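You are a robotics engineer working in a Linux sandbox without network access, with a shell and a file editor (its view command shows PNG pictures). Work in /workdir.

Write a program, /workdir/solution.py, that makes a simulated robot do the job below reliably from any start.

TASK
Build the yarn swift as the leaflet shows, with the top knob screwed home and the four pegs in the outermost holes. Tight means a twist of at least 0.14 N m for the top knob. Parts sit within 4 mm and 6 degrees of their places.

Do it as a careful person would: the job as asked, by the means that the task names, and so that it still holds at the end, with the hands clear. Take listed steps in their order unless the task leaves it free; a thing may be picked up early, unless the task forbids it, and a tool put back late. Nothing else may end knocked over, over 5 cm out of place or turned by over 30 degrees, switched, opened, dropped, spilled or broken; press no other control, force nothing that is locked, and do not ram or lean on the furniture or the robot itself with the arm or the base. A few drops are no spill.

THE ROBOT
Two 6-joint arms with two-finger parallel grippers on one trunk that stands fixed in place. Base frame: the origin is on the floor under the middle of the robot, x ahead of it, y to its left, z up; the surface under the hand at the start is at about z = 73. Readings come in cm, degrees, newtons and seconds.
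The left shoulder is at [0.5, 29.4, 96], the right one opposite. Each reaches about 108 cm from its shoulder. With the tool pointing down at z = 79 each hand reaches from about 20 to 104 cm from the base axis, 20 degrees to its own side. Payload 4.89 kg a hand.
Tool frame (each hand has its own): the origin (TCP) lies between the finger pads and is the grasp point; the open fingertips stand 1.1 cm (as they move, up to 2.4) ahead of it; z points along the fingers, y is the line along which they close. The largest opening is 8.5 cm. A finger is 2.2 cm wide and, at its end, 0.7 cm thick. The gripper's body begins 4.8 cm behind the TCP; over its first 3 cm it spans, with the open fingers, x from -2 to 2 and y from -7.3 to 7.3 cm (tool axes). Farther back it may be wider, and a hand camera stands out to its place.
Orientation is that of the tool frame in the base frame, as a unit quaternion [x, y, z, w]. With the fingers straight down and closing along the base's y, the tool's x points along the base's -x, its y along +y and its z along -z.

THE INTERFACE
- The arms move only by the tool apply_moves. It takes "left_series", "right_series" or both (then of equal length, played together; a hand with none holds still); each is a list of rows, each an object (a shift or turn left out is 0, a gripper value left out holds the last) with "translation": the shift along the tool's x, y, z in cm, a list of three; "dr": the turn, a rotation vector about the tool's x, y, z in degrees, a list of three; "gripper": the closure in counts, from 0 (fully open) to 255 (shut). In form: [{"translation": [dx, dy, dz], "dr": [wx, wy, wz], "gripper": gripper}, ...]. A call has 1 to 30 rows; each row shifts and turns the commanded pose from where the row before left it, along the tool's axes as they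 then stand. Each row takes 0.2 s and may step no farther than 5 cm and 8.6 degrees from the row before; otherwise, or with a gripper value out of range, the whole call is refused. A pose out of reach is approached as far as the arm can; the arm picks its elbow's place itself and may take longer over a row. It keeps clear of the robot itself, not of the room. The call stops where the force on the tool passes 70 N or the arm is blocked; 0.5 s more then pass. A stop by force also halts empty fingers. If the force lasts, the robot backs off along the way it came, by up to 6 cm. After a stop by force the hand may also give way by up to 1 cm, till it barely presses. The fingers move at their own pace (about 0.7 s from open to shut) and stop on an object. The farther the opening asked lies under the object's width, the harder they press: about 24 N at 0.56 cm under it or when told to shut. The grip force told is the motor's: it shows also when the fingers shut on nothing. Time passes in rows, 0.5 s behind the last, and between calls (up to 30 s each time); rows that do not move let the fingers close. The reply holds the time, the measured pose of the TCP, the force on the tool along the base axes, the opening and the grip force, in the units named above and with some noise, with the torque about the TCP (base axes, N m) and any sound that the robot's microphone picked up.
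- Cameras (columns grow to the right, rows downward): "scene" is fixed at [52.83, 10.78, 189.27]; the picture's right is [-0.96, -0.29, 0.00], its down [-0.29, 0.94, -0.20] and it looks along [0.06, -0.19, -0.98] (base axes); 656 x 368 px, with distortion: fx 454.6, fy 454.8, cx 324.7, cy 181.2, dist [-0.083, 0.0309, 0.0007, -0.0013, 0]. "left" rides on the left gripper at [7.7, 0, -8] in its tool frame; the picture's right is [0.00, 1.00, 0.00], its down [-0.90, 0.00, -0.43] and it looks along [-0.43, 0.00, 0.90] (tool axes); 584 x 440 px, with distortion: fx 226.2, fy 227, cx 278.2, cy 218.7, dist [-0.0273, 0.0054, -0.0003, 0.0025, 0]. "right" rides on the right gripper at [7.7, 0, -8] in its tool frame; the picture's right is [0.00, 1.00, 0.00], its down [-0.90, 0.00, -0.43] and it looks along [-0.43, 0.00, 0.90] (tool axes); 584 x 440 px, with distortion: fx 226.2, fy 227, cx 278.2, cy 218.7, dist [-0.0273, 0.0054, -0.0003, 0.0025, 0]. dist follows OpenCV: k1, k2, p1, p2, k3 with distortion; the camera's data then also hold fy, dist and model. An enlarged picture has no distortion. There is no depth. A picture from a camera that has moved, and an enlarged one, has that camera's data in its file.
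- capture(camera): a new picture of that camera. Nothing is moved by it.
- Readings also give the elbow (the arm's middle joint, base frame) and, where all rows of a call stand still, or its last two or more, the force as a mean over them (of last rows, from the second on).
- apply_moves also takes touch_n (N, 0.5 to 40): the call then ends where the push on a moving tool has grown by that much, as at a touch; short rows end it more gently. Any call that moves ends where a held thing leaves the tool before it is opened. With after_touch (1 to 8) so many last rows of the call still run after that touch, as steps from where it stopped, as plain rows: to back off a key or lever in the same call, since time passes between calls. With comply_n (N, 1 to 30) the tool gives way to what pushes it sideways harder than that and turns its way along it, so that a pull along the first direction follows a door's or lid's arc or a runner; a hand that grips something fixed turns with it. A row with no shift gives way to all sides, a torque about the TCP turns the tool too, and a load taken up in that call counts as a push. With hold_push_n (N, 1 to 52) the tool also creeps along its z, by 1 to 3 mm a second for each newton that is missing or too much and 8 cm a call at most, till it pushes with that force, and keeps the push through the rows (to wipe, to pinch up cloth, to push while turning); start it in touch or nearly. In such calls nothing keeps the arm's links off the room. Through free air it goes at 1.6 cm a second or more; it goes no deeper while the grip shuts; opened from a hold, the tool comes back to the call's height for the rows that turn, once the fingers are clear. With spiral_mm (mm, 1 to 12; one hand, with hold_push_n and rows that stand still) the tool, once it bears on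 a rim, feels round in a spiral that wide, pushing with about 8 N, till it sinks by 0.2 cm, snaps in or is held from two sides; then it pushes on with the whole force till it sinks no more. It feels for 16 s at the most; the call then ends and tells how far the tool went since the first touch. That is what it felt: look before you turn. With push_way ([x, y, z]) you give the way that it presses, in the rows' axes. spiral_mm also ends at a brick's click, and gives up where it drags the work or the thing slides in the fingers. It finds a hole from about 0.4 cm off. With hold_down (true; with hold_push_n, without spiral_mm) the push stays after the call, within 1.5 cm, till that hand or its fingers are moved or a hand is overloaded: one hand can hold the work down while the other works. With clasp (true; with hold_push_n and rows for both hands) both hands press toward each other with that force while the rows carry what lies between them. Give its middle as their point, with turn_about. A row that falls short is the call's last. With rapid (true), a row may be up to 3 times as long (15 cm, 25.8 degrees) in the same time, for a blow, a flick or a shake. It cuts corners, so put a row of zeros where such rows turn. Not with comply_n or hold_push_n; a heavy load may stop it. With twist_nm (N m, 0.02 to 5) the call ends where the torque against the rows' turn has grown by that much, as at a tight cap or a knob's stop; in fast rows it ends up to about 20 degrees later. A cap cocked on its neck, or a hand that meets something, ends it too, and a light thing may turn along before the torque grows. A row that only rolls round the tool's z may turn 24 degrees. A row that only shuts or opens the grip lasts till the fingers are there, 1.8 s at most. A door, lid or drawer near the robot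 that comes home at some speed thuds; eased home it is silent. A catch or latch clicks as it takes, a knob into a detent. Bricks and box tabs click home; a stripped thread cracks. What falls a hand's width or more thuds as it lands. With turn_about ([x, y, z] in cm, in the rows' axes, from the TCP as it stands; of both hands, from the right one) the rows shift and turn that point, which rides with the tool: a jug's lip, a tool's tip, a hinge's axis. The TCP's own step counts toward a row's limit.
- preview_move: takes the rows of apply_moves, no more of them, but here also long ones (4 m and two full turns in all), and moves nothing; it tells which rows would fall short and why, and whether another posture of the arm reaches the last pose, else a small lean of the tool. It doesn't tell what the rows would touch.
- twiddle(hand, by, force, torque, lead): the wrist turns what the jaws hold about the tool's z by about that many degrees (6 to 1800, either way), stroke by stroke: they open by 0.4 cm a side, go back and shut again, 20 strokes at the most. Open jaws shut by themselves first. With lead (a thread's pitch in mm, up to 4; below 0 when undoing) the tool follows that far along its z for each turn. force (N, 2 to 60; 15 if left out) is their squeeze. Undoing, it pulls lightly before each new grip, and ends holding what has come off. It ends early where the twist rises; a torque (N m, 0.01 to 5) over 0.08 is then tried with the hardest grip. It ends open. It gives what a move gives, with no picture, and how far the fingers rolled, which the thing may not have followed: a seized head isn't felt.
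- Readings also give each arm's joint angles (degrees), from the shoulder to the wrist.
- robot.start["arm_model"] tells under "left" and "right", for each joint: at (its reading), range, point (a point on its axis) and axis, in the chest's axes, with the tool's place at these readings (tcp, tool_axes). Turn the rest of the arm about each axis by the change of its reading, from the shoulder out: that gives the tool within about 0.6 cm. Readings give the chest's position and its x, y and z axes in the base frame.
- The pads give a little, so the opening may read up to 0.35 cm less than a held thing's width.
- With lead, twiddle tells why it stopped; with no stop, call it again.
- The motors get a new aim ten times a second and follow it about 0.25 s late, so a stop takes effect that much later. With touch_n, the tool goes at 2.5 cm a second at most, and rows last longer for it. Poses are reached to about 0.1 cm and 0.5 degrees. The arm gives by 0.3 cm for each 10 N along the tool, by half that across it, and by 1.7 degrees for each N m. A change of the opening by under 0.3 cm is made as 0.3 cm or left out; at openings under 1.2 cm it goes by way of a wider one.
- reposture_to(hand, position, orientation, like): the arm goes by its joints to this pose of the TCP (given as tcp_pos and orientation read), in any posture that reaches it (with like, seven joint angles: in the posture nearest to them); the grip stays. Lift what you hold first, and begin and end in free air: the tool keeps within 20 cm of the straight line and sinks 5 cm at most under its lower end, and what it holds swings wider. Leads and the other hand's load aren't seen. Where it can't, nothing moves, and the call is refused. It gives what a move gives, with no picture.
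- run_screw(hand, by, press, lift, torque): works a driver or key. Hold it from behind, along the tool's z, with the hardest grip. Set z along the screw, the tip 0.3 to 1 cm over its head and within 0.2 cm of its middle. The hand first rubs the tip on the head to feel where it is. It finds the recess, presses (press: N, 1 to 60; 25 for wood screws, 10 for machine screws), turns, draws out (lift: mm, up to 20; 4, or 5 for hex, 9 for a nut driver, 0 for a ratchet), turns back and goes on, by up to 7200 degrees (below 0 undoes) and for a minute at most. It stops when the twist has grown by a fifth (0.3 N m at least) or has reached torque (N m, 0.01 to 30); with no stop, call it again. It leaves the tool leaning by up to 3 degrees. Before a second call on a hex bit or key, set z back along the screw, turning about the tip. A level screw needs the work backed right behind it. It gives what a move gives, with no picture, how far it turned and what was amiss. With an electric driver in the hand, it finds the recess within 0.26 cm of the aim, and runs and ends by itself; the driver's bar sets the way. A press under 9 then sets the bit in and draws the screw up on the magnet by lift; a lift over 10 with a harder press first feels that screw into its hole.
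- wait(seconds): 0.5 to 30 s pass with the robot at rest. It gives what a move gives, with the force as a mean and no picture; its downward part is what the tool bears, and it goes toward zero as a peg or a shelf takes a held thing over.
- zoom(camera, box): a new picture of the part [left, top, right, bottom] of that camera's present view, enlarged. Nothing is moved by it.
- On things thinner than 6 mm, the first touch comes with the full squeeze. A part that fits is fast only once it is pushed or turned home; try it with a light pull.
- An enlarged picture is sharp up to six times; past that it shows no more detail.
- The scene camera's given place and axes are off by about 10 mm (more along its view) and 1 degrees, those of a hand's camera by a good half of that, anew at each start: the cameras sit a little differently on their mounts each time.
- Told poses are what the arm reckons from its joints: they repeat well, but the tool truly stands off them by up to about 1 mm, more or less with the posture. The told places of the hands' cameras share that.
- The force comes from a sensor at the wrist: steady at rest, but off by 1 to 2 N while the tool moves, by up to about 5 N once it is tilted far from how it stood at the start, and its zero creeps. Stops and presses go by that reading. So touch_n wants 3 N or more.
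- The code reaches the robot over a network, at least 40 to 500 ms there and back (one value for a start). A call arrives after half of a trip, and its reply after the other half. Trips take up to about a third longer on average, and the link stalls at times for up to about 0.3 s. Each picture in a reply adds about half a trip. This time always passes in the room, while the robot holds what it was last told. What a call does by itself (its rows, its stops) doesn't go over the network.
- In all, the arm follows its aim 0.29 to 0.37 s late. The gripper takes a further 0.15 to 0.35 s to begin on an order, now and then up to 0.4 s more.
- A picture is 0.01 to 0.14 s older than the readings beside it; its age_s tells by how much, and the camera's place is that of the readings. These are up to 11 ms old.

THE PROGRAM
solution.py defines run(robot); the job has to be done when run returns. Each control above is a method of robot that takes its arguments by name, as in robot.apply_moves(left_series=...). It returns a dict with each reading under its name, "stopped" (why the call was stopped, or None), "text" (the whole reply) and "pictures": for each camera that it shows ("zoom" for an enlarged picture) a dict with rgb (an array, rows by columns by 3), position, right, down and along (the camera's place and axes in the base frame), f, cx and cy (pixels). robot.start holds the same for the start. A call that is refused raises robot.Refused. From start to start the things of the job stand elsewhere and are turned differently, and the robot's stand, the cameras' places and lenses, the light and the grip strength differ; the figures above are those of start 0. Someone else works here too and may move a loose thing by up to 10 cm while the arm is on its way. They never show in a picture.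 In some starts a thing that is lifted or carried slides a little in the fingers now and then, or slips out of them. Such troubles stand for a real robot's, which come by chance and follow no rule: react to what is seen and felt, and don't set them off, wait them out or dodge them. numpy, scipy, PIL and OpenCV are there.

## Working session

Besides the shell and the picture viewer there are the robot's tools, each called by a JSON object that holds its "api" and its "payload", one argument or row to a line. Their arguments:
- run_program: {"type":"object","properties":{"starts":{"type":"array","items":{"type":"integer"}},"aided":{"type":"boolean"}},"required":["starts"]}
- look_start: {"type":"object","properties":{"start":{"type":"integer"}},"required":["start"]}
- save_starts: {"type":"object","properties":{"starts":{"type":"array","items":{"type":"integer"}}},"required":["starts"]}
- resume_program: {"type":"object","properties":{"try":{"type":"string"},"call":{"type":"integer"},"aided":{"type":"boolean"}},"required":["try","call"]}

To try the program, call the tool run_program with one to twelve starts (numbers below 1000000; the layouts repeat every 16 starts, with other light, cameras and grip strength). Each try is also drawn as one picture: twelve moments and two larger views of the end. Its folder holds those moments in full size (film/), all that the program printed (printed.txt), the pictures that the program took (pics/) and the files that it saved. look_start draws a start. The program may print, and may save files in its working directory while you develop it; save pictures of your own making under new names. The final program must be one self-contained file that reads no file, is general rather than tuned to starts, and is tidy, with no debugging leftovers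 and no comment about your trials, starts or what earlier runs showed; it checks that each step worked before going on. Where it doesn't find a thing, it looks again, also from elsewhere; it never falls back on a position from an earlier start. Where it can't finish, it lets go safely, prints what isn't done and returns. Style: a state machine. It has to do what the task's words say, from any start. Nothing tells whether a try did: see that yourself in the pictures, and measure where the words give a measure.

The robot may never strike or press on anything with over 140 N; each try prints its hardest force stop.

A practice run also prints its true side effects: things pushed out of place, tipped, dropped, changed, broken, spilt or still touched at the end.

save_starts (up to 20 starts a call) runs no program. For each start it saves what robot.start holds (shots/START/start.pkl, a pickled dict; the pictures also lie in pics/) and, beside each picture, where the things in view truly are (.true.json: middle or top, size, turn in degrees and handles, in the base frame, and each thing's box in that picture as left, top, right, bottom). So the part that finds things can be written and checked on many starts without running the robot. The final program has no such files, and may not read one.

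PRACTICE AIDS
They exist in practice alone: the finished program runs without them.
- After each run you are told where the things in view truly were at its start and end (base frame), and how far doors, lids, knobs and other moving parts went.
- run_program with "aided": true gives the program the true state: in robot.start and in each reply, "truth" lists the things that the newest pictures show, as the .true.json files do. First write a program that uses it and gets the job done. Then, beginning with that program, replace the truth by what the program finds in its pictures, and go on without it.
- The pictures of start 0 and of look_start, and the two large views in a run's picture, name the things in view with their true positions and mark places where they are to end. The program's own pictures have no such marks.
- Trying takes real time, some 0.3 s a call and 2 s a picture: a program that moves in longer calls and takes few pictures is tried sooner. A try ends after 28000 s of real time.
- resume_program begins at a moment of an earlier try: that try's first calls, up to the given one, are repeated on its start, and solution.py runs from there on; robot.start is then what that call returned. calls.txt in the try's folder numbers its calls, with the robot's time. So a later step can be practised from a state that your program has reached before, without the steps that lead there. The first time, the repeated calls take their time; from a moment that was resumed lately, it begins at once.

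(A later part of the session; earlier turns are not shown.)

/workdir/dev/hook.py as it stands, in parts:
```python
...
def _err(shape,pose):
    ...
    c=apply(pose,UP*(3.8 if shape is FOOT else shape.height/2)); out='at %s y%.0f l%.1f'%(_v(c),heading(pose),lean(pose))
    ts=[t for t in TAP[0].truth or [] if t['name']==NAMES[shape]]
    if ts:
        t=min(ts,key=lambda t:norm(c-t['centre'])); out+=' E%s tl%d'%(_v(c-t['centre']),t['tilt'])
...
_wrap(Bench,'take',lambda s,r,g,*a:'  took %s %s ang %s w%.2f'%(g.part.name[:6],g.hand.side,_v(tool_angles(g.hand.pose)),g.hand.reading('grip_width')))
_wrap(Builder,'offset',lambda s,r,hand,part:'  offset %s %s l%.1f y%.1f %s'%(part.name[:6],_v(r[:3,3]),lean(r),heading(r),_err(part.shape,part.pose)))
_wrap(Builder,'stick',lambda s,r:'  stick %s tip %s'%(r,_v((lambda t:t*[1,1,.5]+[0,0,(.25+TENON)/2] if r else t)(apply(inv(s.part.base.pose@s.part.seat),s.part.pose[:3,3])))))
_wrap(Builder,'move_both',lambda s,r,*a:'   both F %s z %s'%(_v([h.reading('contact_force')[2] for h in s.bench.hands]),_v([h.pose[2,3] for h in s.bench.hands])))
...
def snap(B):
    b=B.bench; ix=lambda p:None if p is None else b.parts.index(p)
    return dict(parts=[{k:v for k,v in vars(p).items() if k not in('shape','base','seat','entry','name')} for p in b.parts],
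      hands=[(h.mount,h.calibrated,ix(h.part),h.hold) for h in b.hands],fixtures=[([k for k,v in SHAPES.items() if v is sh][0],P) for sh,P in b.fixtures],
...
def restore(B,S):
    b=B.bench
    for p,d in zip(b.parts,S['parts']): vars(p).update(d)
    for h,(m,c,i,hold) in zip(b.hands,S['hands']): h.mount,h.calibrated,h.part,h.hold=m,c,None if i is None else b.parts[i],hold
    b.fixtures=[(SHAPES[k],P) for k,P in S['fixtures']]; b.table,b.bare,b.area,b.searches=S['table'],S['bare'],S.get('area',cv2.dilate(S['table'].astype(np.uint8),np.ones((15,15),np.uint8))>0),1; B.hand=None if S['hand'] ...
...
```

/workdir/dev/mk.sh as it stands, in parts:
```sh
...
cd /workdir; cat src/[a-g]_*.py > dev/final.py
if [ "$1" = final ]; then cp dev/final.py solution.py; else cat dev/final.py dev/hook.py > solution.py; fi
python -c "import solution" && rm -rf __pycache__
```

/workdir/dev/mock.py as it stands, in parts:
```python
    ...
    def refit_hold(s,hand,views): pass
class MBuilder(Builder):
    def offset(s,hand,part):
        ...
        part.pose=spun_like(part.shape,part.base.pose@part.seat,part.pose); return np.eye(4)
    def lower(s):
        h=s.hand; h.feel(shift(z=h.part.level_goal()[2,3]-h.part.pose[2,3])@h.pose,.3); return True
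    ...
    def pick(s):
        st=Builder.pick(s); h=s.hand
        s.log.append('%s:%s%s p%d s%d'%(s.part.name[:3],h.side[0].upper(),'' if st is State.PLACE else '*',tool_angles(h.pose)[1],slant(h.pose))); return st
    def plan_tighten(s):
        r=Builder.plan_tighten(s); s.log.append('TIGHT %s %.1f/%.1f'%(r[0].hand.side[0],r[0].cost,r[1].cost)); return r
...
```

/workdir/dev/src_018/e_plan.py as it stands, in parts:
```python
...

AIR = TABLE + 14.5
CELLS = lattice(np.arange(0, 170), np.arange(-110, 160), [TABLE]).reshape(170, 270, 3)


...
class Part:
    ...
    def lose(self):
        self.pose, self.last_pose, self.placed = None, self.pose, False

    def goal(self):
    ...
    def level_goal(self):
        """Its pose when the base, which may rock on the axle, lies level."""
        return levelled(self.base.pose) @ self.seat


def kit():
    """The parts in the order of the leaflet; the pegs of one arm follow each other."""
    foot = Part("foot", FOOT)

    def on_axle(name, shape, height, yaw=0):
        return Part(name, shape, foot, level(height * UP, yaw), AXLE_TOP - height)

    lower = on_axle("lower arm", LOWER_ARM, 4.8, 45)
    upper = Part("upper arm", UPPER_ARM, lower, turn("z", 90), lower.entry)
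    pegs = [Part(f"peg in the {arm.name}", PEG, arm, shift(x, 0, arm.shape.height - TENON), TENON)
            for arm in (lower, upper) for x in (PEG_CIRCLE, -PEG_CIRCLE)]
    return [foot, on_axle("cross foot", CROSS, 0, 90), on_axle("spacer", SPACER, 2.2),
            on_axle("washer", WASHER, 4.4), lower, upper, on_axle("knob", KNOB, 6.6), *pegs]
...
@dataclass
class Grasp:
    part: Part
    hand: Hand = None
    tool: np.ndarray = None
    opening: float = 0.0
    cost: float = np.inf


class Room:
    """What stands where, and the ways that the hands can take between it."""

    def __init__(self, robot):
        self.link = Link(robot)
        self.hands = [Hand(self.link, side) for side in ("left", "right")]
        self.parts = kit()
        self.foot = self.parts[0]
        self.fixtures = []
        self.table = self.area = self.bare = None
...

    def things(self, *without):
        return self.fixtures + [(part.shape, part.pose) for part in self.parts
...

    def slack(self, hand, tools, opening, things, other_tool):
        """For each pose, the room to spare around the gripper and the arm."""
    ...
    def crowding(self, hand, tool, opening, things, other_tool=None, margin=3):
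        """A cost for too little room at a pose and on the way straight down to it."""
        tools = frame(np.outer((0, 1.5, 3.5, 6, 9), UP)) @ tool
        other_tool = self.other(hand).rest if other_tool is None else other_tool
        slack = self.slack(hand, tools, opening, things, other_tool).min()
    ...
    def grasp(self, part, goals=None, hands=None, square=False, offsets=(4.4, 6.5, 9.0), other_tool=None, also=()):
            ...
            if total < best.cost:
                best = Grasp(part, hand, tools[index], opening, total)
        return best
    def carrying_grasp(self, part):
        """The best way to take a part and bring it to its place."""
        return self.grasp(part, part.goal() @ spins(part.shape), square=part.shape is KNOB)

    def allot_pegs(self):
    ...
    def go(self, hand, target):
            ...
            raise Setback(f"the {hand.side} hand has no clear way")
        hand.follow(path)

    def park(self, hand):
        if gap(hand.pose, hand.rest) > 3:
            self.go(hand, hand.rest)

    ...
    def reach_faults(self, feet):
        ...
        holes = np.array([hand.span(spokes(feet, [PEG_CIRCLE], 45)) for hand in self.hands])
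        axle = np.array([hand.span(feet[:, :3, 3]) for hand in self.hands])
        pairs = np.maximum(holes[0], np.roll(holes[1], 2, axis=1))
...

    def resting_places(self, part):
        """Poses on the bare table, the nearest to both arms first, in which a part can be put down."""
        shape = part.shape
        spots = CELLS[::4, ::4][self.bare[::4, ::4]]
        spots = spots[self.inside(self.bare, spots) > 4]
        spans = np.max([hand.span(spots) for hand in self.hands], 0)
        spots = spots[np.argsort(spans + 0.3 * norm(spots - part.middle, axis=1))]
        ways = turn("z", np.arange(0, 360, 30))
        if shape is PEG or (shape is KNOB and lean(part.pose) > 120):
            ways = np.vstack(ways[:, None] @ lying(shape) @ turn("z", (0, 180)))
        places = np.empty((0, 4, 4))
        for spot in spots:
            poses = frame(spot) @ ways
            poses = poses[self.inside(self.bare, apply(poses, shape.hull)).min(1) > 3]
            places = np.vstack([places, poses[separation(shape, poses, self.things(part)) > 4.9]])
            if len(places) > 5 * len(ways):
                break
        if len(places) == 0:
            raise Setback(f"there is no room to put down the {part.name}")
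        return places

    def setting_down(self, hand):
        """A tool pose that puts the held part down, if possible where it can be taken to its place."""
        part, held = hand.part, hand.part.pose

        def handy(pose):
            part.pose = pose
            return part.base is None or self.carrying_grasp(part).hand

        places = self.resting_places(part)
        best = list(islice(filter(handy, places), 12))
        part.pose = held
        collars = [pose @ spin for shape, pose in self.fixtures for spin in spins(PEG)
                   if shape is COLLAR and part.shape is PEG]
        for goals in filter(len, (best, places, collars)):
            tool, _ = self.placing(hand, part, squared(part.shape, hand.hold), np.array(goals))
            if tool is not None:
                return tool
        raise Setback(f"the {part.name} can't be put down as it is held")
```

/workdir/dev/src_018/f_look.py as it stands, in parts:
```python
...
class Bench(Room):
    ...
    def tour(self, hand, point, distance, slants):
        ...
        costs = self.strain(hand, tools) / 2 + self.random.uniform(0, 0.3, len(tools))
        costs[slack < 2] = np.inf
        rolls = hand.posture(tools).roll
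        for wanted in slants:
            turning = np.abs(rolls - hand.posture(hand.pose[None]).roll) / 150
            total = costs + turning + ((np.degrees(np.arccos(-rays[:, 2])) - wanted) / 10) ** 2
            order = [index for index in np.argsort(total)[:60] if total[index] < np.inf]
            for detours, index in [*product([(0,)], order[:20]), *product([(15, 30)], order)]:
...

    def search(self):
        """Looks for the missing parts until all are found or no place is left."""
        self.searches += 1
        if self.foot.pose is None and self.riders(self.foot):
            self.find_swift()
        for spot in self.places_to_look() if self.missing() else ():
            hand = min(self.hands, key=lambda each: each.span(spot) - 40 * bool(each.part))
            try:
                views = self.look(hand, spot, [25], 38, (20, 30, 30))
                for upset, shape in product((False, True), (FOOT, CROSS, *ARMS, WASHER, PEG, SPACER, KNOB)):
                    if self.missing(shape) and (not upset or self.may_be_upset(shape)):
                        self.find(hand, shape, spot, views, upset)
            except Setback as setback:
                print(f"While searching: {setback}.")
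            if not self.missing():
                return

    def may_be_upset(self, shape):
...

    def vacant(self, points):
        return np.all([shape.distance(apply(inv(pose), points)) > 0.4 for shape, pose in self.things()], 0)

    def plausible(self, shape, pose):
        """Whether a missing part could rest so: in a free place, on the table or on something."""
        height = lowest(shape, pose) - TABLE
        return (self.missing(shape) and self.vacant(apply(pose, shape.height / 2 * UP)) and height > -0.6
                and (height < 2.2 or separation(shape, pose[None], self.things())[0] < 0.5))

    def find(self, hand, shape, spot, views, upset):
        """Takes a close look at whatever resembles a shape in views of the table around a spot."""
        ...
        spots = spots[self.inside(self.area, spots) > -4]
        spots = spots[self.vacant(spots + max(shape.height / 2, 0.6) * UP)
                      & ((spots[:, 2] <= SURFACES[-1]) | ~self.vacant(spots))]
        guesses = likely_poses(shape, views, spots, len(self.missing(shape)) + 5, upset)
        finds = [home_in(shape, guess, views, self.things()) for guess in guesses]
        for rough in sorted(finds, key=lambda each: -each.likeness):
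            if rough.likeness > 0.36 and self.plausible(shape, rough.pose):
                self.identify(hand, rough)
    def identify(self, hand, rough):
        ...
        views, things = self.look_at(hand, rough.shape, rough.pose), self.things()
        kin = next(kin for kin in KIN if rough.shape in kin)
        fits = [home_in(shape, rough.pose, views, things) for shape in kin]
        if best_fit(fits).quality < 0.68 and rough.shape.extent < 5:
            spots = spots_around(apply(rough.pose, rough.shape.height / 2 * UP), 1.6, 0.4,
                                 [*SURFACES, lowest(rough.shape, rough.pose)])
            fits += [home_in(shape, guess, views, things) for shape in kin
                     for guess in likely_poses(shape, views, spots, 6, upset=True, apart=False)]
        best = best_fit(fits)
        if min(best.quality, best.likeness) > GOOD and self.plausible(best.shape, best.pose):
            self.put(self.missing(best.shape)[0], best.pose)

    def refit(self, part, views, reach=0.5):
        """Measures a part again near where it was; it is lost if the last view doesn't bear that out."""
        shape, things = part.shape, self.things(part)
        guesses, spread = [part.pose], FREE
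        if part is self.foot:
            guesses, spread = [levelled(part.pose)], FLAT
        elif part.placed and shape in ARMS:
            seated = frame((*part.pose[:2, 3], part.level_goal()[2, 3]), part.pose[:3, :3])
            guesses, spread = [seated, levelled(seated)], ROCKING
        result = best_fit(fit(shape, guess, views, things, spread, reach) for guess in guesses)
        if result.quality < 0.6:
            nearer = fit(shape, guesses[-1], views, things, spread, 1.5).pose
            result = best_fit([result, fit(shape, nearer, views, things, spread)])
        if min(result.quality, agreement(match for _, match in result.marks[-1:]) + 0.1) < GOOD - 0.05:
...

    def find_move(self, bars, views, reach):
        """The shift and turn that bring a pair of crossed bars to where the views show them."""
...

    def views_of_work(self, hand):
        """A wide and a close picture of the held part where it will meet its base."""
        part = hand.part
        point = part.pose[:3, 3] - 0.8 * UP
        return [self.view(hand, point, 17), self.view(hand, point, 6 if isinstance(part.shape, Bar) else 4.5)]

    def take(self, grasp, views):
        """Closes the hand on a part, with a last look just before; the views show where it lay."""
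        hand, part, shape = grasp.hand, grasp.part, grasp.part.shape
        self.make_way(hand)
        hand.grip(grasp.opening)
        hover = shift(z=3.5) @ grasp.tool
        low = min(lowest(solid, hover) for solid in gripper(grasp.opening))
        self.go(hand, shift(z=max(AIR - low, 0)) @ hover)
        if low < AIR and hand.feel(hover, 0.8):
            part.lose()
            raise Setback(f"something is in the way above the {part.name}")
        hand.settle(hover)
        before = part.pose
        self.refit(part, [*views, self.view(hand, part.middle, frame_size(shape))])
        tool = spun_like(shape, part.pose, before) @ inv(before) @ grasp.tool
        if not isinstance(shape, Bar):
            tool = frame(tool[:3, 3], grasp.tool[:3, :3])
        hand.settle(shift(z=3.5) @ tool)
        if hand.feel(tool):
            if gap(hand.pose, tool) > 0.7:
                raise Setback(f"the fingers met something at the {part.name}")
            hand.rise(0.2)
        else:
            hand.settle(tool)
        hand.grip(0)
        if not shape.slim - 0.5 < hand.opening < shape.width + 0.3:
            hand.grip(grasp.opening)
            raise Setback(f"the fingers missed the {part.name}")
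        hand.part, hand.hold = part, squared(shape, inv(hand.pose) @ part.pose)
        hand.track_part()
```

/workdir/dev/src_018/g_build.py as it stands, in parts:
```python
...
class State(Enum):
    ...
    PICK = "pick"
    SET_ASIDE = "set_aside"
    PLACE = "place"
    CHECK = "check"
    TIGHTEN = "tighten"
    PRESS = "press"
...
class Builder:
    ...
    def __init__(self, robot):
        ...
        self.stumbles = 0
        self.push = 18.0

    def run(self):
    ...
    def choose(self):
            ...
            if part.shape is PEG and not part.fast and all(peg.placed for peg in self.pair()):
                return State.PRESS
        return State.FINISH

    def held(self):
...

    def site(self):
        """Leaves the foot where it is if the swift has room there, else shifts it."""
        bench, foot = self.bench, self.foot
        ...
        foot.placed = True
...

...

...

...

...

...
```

```bash
cd /workdir && cat > /tmp/e2.py <<'E'
import sys; sys.path.insert(0,'dev')
from sub import sub
sub('src/a_head.py',[('from contextlib import suppress','from contextlib import contextmanager, suppress')])
sub('src/c_vision.py',[
('''    slides = np.arange(-1, 1, 0.15 / shape.extent) * shape.extent * 0.6
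''','''    slides = np.arange(-0.6 * shape.extent, 0.6 * shape.extent, 0.15)
''')])
sub('src/e_plan.py',[
('''        self.pose, self.last_pose, self.placed = None, self.pose, False
''','''        if self.pose is not None:
            self.last_pose = self.pose
        self.shape, self.pose, self.placed = self.shape.upright, None, False
'''),
('''        return levelled(self.base.pose) @ self.seat
''','''        return levelled(self.base.pose) @ self.seat

    def offset(self):
        """Its pose relative to its seat."""
        return inv(spun_like(self.shape, self.base.pose @ self.seat, self.pose)) @ self.pose

    def seated(self):
        """Whether it sits in its place or, if it is the knob or a peg, has been started there."""
        if self.base is None or self.shape.quarters:
            return False
        raised, askew = {KNOB: (0.8, 8), PEG: (TENON, 15)}.get(self.shape, (0.25, 8))
        offset = self.offset()
        return (norm(offset[:2, 3]) < 0.3 and abs(offset[2, 3]) < raised
                and lean(offset) < askew and abs(heading(offset)) < 6)
'''),
('''class Grasp:
    part: Part
''','''class Grasp:
    """A way to take a part, planned for the pose that it had then; without a hand, there is none."""
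    part: Part
'''),
('''    cost: float = np.inf

''','''    cost: float = np.inf
    pose: np.ndarray = None

    def aim(self):
        """The tool's pose for the part as it lies now."""
        shape = self.part.shape
        tool = spun_like(shape, self.part.pose, self.pose) @ inv(self.pose) @ self.tool
        return tool if isinstance(shape, Bar) else frame(tool[:3, 3], self.tool[:3, :3])

'''),
('''        self.foot = self.parts[0]
''','''        self.foot, self.arm = self.parts[0], self.parts[4]
'''),
('''    def slack(self, hand,''','''    def clearance(self, points, *without):
        """How far points are from the known things; below zero inside one."""
        return np.min([shape.distance(apply(inv(pose), points))
                       for shape, pose in self.things(*without)], 0)

    def vacant(self, shape, poses, *without):
        """In which poses a thing would not be in the place of a known one."""
        return (self.clearance(apply(poses, shape.probes), *without) > 0).mean(-1) > 0.7

    def drift(self):
        """How far the arms are turned on the axle from where the leaflet shows them."""
        return wrap(heading(self.arm.pose) - heading(self.arm.level_goal()), 180)

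    def about_axle(self, angle):
        centre = frame(self.foot.pose[:3, 3])
        return centre @ turn("z", angle) @ inv(centre)

    def swings(self):
        """Some angles by which the arms can be turned without meeting anything; the first is none."""
        yield 0
        things = self.things(self.foot, *self.riders(self.foot))
        for angle in (-self.drift(), 45, -45, 25, -25) if self.arm.placed else ():
            sweep = self.about_axle(np.linspace(0, angle, 12))
            if abs(angle) > 10 and all(separation(part.shape, sweep @ part.pose, things).min() > 0.5
                                       for part in (self.arm, *self.riders(self.arm))):
                yield angle

    @contextmanager
    def supposing(self, swing):
        """Reckons for the while with the arms so turned, and afterwards with all as it was."""
        poses = [part.pose for part in self.parts]
        if swing:
            self.put(self.arm, self.about_axle(swing) @ self.arm.pose)
        yield
        for part, pose in zip(self.parts, poses):
            part.pose = pose

    def slack(self, hand,'''),
('''        """A cost for too little room at a pose and on the way straight down to it."""
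        tools = frame(np.outer((0, 1.5, 3.5, 6, 9), UP)) @ tool
''','''        """A cost for too little room at a pose and on the way down to it."""
        tools = above(tool, (0, 1.5, 3.5, 6, 9))
'''),
('''Grasp(part, hand, tools[index], opening, total)''','''Grasp(part, hand, tools[index], opening, total, part.pose)'''),
('''        """The best way to take a part and bring it to its place."""
        return self.grasp(part, part.goal() @ spins(part.shape), square=part.shape is KNOB)
''','''        """The best way to take a part and bring it to its place, or a rolled bar to the other hand."""
        if part.shape.quarters:
            return self.grasp(part, offsets=(HANDS_APART / 2, 9.0))
        return self.grasp(part, part.goal() @ spins(part.shape), square=part.shape is KNOB)

    def shifting_grasp(self, part):
        """The best way to take a part and put it down elsewhere, upright if that can be done."""
        found = (self.grasp(part, places) for places in self.resting_places(part))
        return next((grasp for grasp in found if grasp.hand), Grasp(part))

    def meeting(self, giver):
        """How a rolled bar is passed to the other hand, which takes it a quarter turn nearer upright.

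        Returns the giver's tool pose, the bar's form after the turn, and the taker's hold on that.
        """
        part, taker, things = giver.part, self.other(giver), self.things(giver.part)
        spots = CELLS[::8, ::8][self.inside(self.table, CELLS[::8, ::8]) > 8] + 21 * UP
        places, yaws = lattice(np.arange(len(spots)), np.arange(0, 360, 30)).T
        x = inv(giver.hold)[0, 3]
        x -= HANDS_APART * np.sign(x)
        plans = {}
        for way in {1: [-1], 2: [-1, 1], 3: [1]}[part.shape.quarters]:
            form = rolled(part.shape.upright, (part.shape.quarters + way) % 4)
            hold = inv(tool_pose((x, 0, form.waist), 180 * (x > 0))
                       @ shift(z=form.depth - fingertip(form.width)))
            bars = level(spots[places.astype(int)], yaws) @ turn("x", 45 * way)
            gives, takes = bars @ inv(giver.hold), bars @ part.shape.roll @ inv(hold @ form.roll)
            own = self.strain(giver, gives) + self.strain(taker, takes)
            own += norm(bars[:, :3, 3] - part.middle, axis=1) / 30
            own[separation(part.shape, bars, things) < 4] = np.inf
            index, cost = cheapest(own, lambda k: (
                own[k] + self.crowding(giver, gives[k], giver.opening, things, takes[k], 9)
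                + self.crowding(taker, takes[k], form.width + 2, things, gives[k], 9)))
            if index is not None:
                plans[cost] = gives[index], form, hold
        if not plans:
            raise Setback(f"there is no room to turn the {part.name} over")
        return plans[min(plans)]
'''),
('''AIR = TABLE + 14.5
''','''AIR = TABLE + 14.5
HANDS_APART = 14.0
'''),
('''        hand.follow(path)

    def park''','''        hand.follow(path)
        if gap(hand.pose, target) > 1.5:
            raise Setback(f"the {hand.side} hand fell short")

    def park'''),
('''        axle = np.array([hand.span(feet''','''        holes = np.maximum(holes, 121 - holes)  # nearer than 27 is as bad as farther than 94
        axle = np.array([hand.span(feet'''),
(('''    def resting_places(self, part):''','''        raise Setback(f"the {part.name} can't be put down as it is held")'''),
'''    def resting_places(self, part):
        """Sets of poses in which a part can be put down: upright ones, then ones on its side."""
        shape, yaws = part.shape, turn("z", np.arange(0, 360, 30))
        sets = [] if shape is PEG else [yaws]
        if shape in (SPACER, KNOB, PEG):
            sets.append(np.vstack(yaws[:, None] @ lying(shape) @ turn("z", (0, 180))))
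        return list(filter(len, (self.free_places(part, ways) for ways in sets)))

    def free_places(self, part, ways):
        """Poses in these stances on the bare table, the nearest to both arms first."""
        spots = CELLS[::4, ::4][self.bare[::4, ::4]]
        spots = spots[self.inside(self.bare, spots) > 4]
        spans = np.max([hand.span(spots) for hand in self.hands], 0)
        places = np.empty((0, 4, 4))
        for spot in spots[np.argsort(spans + 0.3 * norm(spots - part.middle, axis=1))]:
            poses = frame(spot) @ ways
            poses = poses[self.inside(self.bare, apply(poses, part.shape.hull)).min(1) > 3]
            places = np.vstack([places, poses[separation(part.shape, poses, self.things(part)) > 4.9]])
            if len(places) > 5 * len(ways):
                break
        return places

    def setting_down(self, hand):
        """A tool pose that puts the held part down, if possible where it can be taken to its place."""
        part = hand.part

        def handy(pose):
            with self.supposing(0):
                part.pose = pose
                return part.base is None or self.carrying_grasp(part).hand

        sets = self.resting_places(part)
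        best = [pose for places in sets[:1] for pose in islice(filter(handy, places), 12)]
        collars = [pose @ spin for shape, pose in self.fixtures for spin in spins(PEG)
                   if shape is COLLAR and part.shape is PEG]
        for goals in filter(len, (best, *sets, collars)):
            tool, _ = self.placing(hand, part, squared(part.shape, hand.hold), np.array(goals))
            if tool is not None:
                return tool
'''),
])
sub('src/f_look.py',[
('''        costs[slack < 2] = np.inf
''','''        costs[slack < 2] = np.inf
        sights = point - np.multiply.outer(np.arange(2, 24), rays)
        for shape, pose in self.things() + self.other(hand).solids():
            if shape.distance(apply(inv(pose), point)) > 1:
                costs += 1.5 * (shape.distance(apply(inv(pose), sights)) < 0.5).any(0)
'''),
(('''    def vacant(self, points):''','''    def find(self, hand'''),'''    def plausible(self, shape, pose):
        """Whether a missing part could rest so: in a free place, on the table or on something."""
        height = lowest(shape, pose) - TABLE
        return (self.missing(shape) and self.vacant(shape, pose) and height > -0.6
                and (height < 2.2 or separation(shape, pose[None], self.things())[0] < 0.5))

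'''),
('''        spots = spots[self.vacant(spots + max(shape.height / 2, 0.6) * UP)
                      & ((spots[:, 2] <= SURFACES[-1]) | ~self.vacant(spots))]
''','''        spots = spots[(self.clearance(spots + max(shape.height / 2, 0.6) * UP) > 0.4)
                      & ((spots[:, 2] <= SURFACES[-1]) | (self.clearance(spots) < 0.4))]
'''),
('''            if rough.likeness > 0.36 and''','''            if rough.likeness > (0.3 if upset and shape.extent > 5 else 0.36) and'''),
(('''        kin = next(kin for kin in KIN''','''    def refit(self, part'''),'''        kin = next(kin for kin in KIN if rough.shape in kin)
        fits = [home_in(shape, rough.pose, views, things) for shape in kin]
        best = best_fit(fits)
        if self.may_be_upset(rough.shape) and (best.quality < 0.68 or not self.missing(best.shape)):
            if isinstance(rough.shape, Bar):
                fits += [home_in(rough.shape, guess, views, things)
                         for guess in likely_rolls(rough.shape, best.pose, views)]
            elif rough.shape is not PEG:
                spots = spots_around(apply(rough.pose, rough.shape.height / 2 * UP), 1.6, 0.4,
                                     [*SURFACES, lowest(rough.shape, rough.pose)])
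                fits += [home_in(shape, guess, views, things) for shape in kin
                         for guess in likely_poses(shape, views, spots, 6, upset=True, apart=False)]

        def merit(each):
            """Where two likenesses are much the same, a missing part wins, and one that is upright."""
            return each.likeness + 0.04 * bool(self.missing(each.shape)) - 0.02 * (lean(each.pose) > 45)

        best = max(fits, key=merit)
        if min(best.quality, best.likeness) > GOOD and self.plausible(best.shape, best.pose):
            part = self.missing(best.shape)[0]
            part.shape, pose = as_it_lies(best.shape, best.pose)
            self.put(part, pose)

'''),
('''    def find_move(self''','''    def inspect(self, hand, part):
        """Measures a part that should be on the swift, in or above its seat."""
        shape = part.shape
        views = self.look(hand, part.goal()[:3, 3] + shape.height / 2 * UP, (20, 7.5), 27, (40, 40))
        self.refit(part.base, views)
        last = part.last_pose if part.pose is None else part.pose
        things, seat = self.things(part), spun_like(shape, part.goal(), last)
        result = best_fit(fit(shape, shift(z=height) @ guess, views, things, reach=0.5)
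                          for guess in (last, seat) for height in ((0, 0.5, 1.0) if shape is PEG else (0,)))
        if result.quality < 0.6:
            heights, yaws = lattice(np.arange(0, part.entry, 0.25),
                                    np.arange(-90, 90) if isinstance(shape, Bar) else [0]).T
            poses = seat @ level(np.outer(heights, UP), yaws)
            guess = likeliest(shape, np.array([seat, *poses[self.vacant(shape, poses, part)]]), views, 0.15)
            result = best_fit([result, fit(shape, guess, views, things)])
        colour = max(view.has(shape.colour, apply(result.pose, shape.probes)).mean() for view in views)
        if result.quality < GOOD or colour < 0.5 or not self.vacant(shape, result.pose, part):
            part.lose()
            raise Setback(f"the {part.name} is not on the swift")
        part.pose = result.pose

    def find_move(self'''),
(('''    def views_of_work(self''','''        hand.part, hand.hold = part, squared'''),'''    def views_of_work(self, hand):
        """Pictures of the held part where it will meet its base, by the other hand too if it is there."""
        part, other = hand.part, self.other(hand)
        point = part.pose[:3, 3] - 0.8 * UP
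        views = [self.view(other, point, 8)] if gap(other.pose, other.rest) > 3 else []
        return views + [self.view(hand, point, half)
                        for half in (17, 6 if isinstance(part.shape, Bar) else 4.5)]

    def take(self, grasp, views):
        """Closes the hand on a part, with a last look just before; the views show where it lay."""
        hand, part, shape = grasp.hand, grasp.part, grasp.part.shape
        self.make_way(hand)
        hand.grip(grasp.opening)
        hover = above(grasp.aim(), 3.5)
        low = min(lowest(solid, hover) for solid in gripper(grasp.opening))
        self.go(hand, shift(z=max(AIR - low, 0)) @ hover)
        if low < AIR and hand.feel(hover, 0.8):
            part.lose()
            raise Setback(f"something is in the way above the {part.name}")
        hand.settle(hover)
        self.refit(part, [*views, self.view(hand, part.middle, frame_size(shape))])
        tool = grasp.aim()
        hand.settle(above(tool, 3.5))
        touched = hand.feel(tool)
        if touched and gap(hand.pose, tool) > 0.7:
            hand.move(above(tool, 3.5))
            raise Setback(f"the fingers met something at the {part.name}")
        if touched:
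            hand.rise(0.2)
        else:
            hand.settle(tool)
        if not hand.close_on(shape):
            raise Setback(f"the fingers missed the {part.name}")
'''),
])
sub('src/g_build.py',[
('''    SET_ASIDE = "set_aside"
''','''    SET_ASIDE = "set_aside"
    TURN_OVER = "turn_over"
    SWING = "swing"
'''),
('''        self.push = 18.0
''','''        self.push, self.angle, self.chosen_site = 18.0, 0.0, None
'''),
('''                return State.PRESS
        return State.FINISH
''','''                return self.once_square(12, State.PRESS)
        return self.once_square(3, State.FINISH)

    def once_square(self, tolerance, state):
        """A state, unless the arms have first to be turned back to where the leaflet shows them."""
        self.angle = -self.bench.drift()
        return State.SWING if abs(self.angle) > tolerance else state
'''),
(('''    def search(self):''','''    def site(self):'''),'''    def search(self):
        """Looks for a missing part; one that was lost over its place is first sought there."""
        bench, part = self.bench, self.part
        if part.base and part.last_pose is not None and norm((part.last_pose - part.goal())[:2, 3]) < 4:
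            with suppress(Setback):
                bench.inspect(bench.nearest_hand(part.last_pose[:3, 3]), part)
        bench.search()
        if part.pose is None:
            raise Setback(f"the {part.name} was not found")
        if part is self.foot and self.chosen_site is not None:
            part.placed = gap(part.pose, self.chosen_site) < 3
        elif self.foot.placed and part.seated():
            self.hand = bench.nearest_hand(part.middle)
            return State.CHECK
        return State.CHOOSE

'''),
('''min(bench.hands, key=lambda each: each.span(foot.middle))''','''bench.nearest_hand(foot.middle)'''),
('''                self.let_go(hand)
                bench.refit(foot, bench.look_at(hand, FOOT, foot.pose))
        foot.placed = True
''','''                hand.let_go()
                bench.refit(foot, bench.look_at(hand, FOOT, foot.pose))
        foot.placed, self.chosen_site = True, foot.pose
'''),
(('''    def let_go(self, hand):''','''        self.hand = hand = grasp.hand'''),'''    def plan_pick(self, part):
        """A grasp that brings a part to its place or else to the table, and the state to follow.

        If the arms of the swift are in the way, that is the state that turns them.
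        """
        bench = self.bench
        aims = ((bench.carrying_grasp, State.PLACE), (bench.shifting_grasp, State.SET_ASIDE))
        for (planner, state), self.angle in product(aims, bench.swings()):
            with bench.supposing(self.angle):
                grasp = planner(part)
            if grasp.hand:
                return grasp, State.SWING if self.angle else state
        return Grasp(part), None

    def pick(self):
        bench, part = self.bench, self.part
        if part.shape is PEG:
            bench.allot_pegs()
        hand = self.plan_pick(part)[0].hand or bench.nearest_hand(part.middle)
        views = bench.look_at(hand, part.shape, part.pose)
        bench.refit(part, views)
        grasp, state = self.plan_pick(part)
        if state is None:
            raise Setback(f"no hand can take the {part.name}")
        if state is State.SWING:
            return state
'''),
('''        self.let_go(hand)
        return State.CHOOSE

    def align''','''        hand.let_go()
        return State.CHOOSE

    def turn_over(self):
        """Passes a bar that had rolled over to the other hand, a quarter turn nearer upright."""
        bench, giver, part = self.bench, self.hand, self.part
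        taker = bench.other(giver)
        tool, form, hold = bench.meeting(giver)
        bench.park(taker)
        bench.go(giver, tool)
        bench.refit_hold(giver, bench.views_of_work(giver))
        tool = part.pose @ part.shape.roll @ inv(hold @ form.roll)
        taker.grip(form.width + 2)
        bench.go(taker, above(tool, 5))
        taker.settle(above(tool, 3.5))
        if taker.feel(tool) or not taker.close_on(form):
            taker.move(above(tool, 5))
            raise Setback(f"the {taker.side} hand missed the {part.name}")
        giver.let_go()
        part.shape, taker.part, taker.hold, self.hand = form, part, hold, taker
        taker.track_part()
        bench.park(giver)
        bench.refit_hold(taker, bench.views_of_work(taker))
        return State.CHOOSE

    def swing(self):
        """Turns the arms on the axle by the angle that is wanted, or by a part of it."""
        bench, angle = self.bench, np.clip(self.angle, -45, 45)
        self.setbacks[self.part] += 1
        grasp = min((bench.grasp(arm, bench.about_axle([angle]) @ arm.pose, offsets=(9.0, 12.0))
                     for arm in bench.parts if arm.placed and arm.shape in ARMS),
                    key=lambda each: each.cost)
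        if not grasp.hand:
            raise Setback("no hand can turn the arms")
        hand, arm = grasp.hand, grasp.part
        views = bench.look_at(hand, arm.shape, arm.pose)
        bench.refit(arm, views)
        bench.take(grasp, views)
        with bench.supposing(0):
            hand.follow(bench.about_axle(np.linspace(0, angle, int(abs(angle) / 2) + 2)) @ hand.pose)
        bench.put(arm, hand.pose @ hand.hold)
        hand.let_go()
        views = bench.look_at(hand, arm.shape, arm.pose)
        bench.refit(self.foot, views)
        bench.refit(arm, views)
        return State.CHOOSE

    def align'''),
(('''        """Slides the held part down the axle''','''    def stick(self):'''),'''        """Slides the held part down the axle and tells whether it is far enough to let go."""
        hand = self.hand
        part = hand.part
        seat = part.level_goal()[2, 3]
        seated = shift(z=seat - part.pose[2, 3]) @ hand.pose
        allowed = {KNOB: 0.85, WASHER: 0.6}.get(part.shape, 0.3)
        for force in (5.0, 9.0, 14.0):
            hand.feel(shift(z=-0.05 * force) @ seated, 0.3, force)
            if part.pose[2, 3] - seat < allowed:
                return True
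        return part.pose[2, 3] - seat < 0.7

'''),
('''tip[2] > TENON:''','''tip[2] > TENON + 0.05:'''),
(('''    def place(self):''','''    def twiddle(self'''),'''    def place(self):
        """Sets the held part on its base. The other hand watches a peg that is awkward to see."""
        bench, hand, part = self.bench, self.hand, self.part
        if part.shape.quarters:
            return State.TURN_OVER
        tool, _ = bench.placing(hand, part, hand.hold, part.goal() @ spins(part.shape))
        if tool is None or (part.shape is KNOB and slant(tool) > 4):
            return State.SET_ASIDE
        bench.make_way(hand)
        bench.go(hand, shift(z=part.entry + 3) @ tool)
        if part.shape is PEG and (slant(tool) > 32 or self.setbacks[part]):
            with suppress(Setback):
                next(bench.tour(bench.other(hand), part.pose[:3, 3] - 1.5 * UP, 26, [50]))
        self.align(3, 0.25)
        self.align(0.7, 0.07)
        if not (self.stick() if part.shape is PEG else self.lower()):
            hand.rise(part.goal()[2, 3] + part.entry + 3 - part.pose[2, 3], 0.7)
            raise Setback(f"the {part.name} did not go home")
        if part.shape is KNOB:
            self.twiddle(hand, 540)
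            hand.rise(4.0, 1.0)
        else:
            hand.let_go()
        return State.CHECK

    def check(self):
        part = self.part
        self.bench.inspect(self.hand, part)
        if not part.seated():
            raise Setback(f"the {part.name} is not in its place")
        part.placed = True
        print(f"The {part.name} is on.")
        return State.CHOOSE

'''),
('''            self.let_go(helper)
        if self.offset(hand, knob)[2, 3] > 0.25 or not tight:
''','''            helper.let_go()
        bench.inspect(hand, knob)
        if knob.offset()[2, 3] > 0.25 or not tight:
'''),
('''        hands, waist = self.bench.hands, PEG.waist * UP
        ways = np.array([apply(hand.part.level_goal(), waist) - apply(hand.part.pose, waist) for hand in hands])
''','''        hands, waist = self.bench.hands, PEG.waist * UP
        ways = np.array([apply(hand.part.level_goal(), waist) - apply(hand.pose @ hand.hold, waist)
                         for hand in hands])
'''),
(('''    def square_arms(self):''','''            self.push = min('''),'''    def press(self):
        """Pushes an arm's two pegs home at once, so that each holds the arm against the other."""
        bench, plan = self.bench, self.plan_press()
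        for grasp in plan:
            views = bench.look(grasp.hand, grasp.part.middle, (18, 8), 28)
            bench.refit(grasp.part.base, views)
            bench.refit(grasp.part, views)
            bench.take(grasp, views)
        self.push_home()
        for grasp in plan:
            grasp.hand.release()
        for grasp in plan:
            grasp.hand.rise(5.0, 1.0)
        for grasp in plan[::-1]:
            bench.inspect(grasp.hand, grasp.part)
        if any(peg.offset()[2, 3] > 0.3 or lean(peg.offset()) > 4.5 for peg in self.pair()):
'''),
('''is self.foot):
                self.let_go(hand)''','''is self.foot):
                hand.let_go()'''),
('''                    self.let_go(hand)
                self.bench.park''','''                    hand.let_go()
                self.bench.park'''),
])
sub('src/e_plan.py',[('''    def things(self''','''    def nearest_hand(self, point):
        return min(self.hands, key=lambda hand: hand.span(point))

    def things(self''')])
sub('dev/hook.py',[
("NAMES[shape]]\n","NAMES[shape.upright]]\n"),
(("_wrap(Builder,'offset'","_wrap(Builder,'stick'"),"_wrap(Bench,'inspect',lambda s,r,hand,part:(lambda r:'  offset %s %s l%.1f y%.1f %s'%(part.name[:6],_v(r[:3,3]),lean(r),heading(r),_err(part.shape,part.pose)))(part.offset()))\n_wrap(Room,'meeting',lambda s,r,g:'  meet %s %s ang %s -> q%d'%(g.side,_v(r[0][:3,3]),_v(tool_angles(r[0])),r[1].quarters))\n_wrap(Builder,'once_square',lambda s,r,*a:'  drift %.1f'%-s.angle)\n"),
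("if k not in('shape','base','seat','entry','name')} for p in b.parts]","if k not in('shape','base','seat','entry','name')}|{'q':p.shape.quarters} for p in b.parts],site=B.chosen_site"),
("vars(p).update(d)\n","vars(p).update(d); p.shape=rolled(p.shape,d.get('q',0))\n    B.chosen_site=S.get('site',b.foot.pose if b.foot.placed else None)\n"),
])
E
python /tmp/e2.py && grep -n "self.let_go\|self.offset(" src/*.py; dev/mk.sh && python - <<'E'
s=open('/workdir/dev/mock.py').read()
i=s.index("class MBuilder"); j=s.index("    def lower(s):")
s=s[:i]+'''    def inspect(s,hand,part):
        s.look(hand,part.goal()[:3,3]+min(part.shape.height/2,3)*UP,(18,7),27,(40,40))
        part.pose=spun_like(part.shape,part.base.pose@part.seat,part.pose)
class MBuilder(Builder):
'''+s[j:]
s=s.replace("st=Builder.pick(s); h=s.hand\n","st=Builder.pick(s); h=s.hand\n        if st is State.SWING: s.log.append('SWING %d'%s.angle); return st\n")
open('/workdir/dev/mock.py','w').write(s)
E
cat dev/both.sh; (time python dev/mock.py 8 13) 2>&1 | tail -12
```

```text
src/e_plan.py:47:        offset = self.offset()
#!/bin/bash
# usage: both.sh script args...
export OMP_NUM_THREADS=1 OPENBLAS_NUM_THREADS=1
S=$1; shift; A=(); B=(); i=0
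for x in "$@"; do if (( i % 2 == 0 )); then A+=($x); else B+=($x); fi; i=$((i+1)); done
python $S "${A[@]}" > /workdir/dev/o_a.txt 2>&1 &
python $S "${B[@]}" > /workdir/dev/o_b.txt 2>&1
wait; cat /workdir/dev/o_a.txt /workdir/dev/o_b.txt
== 8
The yarn swift is built.
   site 8/-10 fault 10.6->0.0; cro:L p0 s0; spa:L p9 s10; was:L p-9 s9; low:L p-10 s9; upp:L p-10 s9; kno:R* p-15 s21; kno:R p0 s0; TIGHT r 0.3/5.1; peg:L p0 s0; peg:L p0 s0; peg:L p-20 s20; peg:L p0 s0
   sim 1241s calls 354 pics 206 cpu 40s
== 13
The yarn swift is built.
   site 4/-25 fault 8.5->1.3; cro:L p0 s0; spa:L p-18 s21; was:L p-10 s9; low:L p0 s0; upp:L p0 s0; kno:L p10 s21; TIGHT l 0.3/inf; peg:L p0 s0; peg:L p0 s0; peg:L p0 s0; peg:L p9 s9
   sim 1132s calls 321 pics 198 cpu 21s

real	1m1.447s
user	1m0.771s
sys	0m0.572s
```

```bash
cd /workdir && ls && wc -l src/*.py && ls runs | tail -20 && cat dev/mk.sh && cat dev/both.sh
```

```text
dev
pics
runs
shots
solution.py
src
start0
   115 src/a_head.py
   308 src/b_shapes.py
   332 src/c_vision.py
   189 src/d_hand.py
   494 src/e_plan.py
   344 src/f_look.py
   434 src/g_build.py
  2216 total
017_start107
017_start108
017_start110
017_start111
017_start97
017_start98
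017_start99
018_start112
018_start113
018_start114
018_start116
018_start117
018_start119
018_start120
018_start122
018_start124
018_start125
018_start126
018_start127
019_start13
#!/bin/bash
cd /workdir; cat src/[a-g]_*.py > dev/final.py
if [ "$1" = final ]; then cp dev/final.py solution.py; else cat dev/final.py dev/hook.py > solution.py; fi
python -c "import solution" && rm -rf __pycache__
#!/bin/bash
# usage: both.sh script args...
export OMP_NUM_THREADS=1 OPENBLAS_NUM_THREADS=1
S=$1; shift; A=(); B=(); i=0
for x in "$@"; do if (( i % 2 == 0 )); then A+=($x); else B+=($x); fi; i=$((i+1)); done
python $S "${A[@]}" > /workdir/dev/o_a.txt 2>&1 &
python $S "${B[@]}" > /workdir/dev/o_b.txt 2>&1
wait; cat /workdir/dev/o_a.txt /workdir/dev/o_b.txt
```

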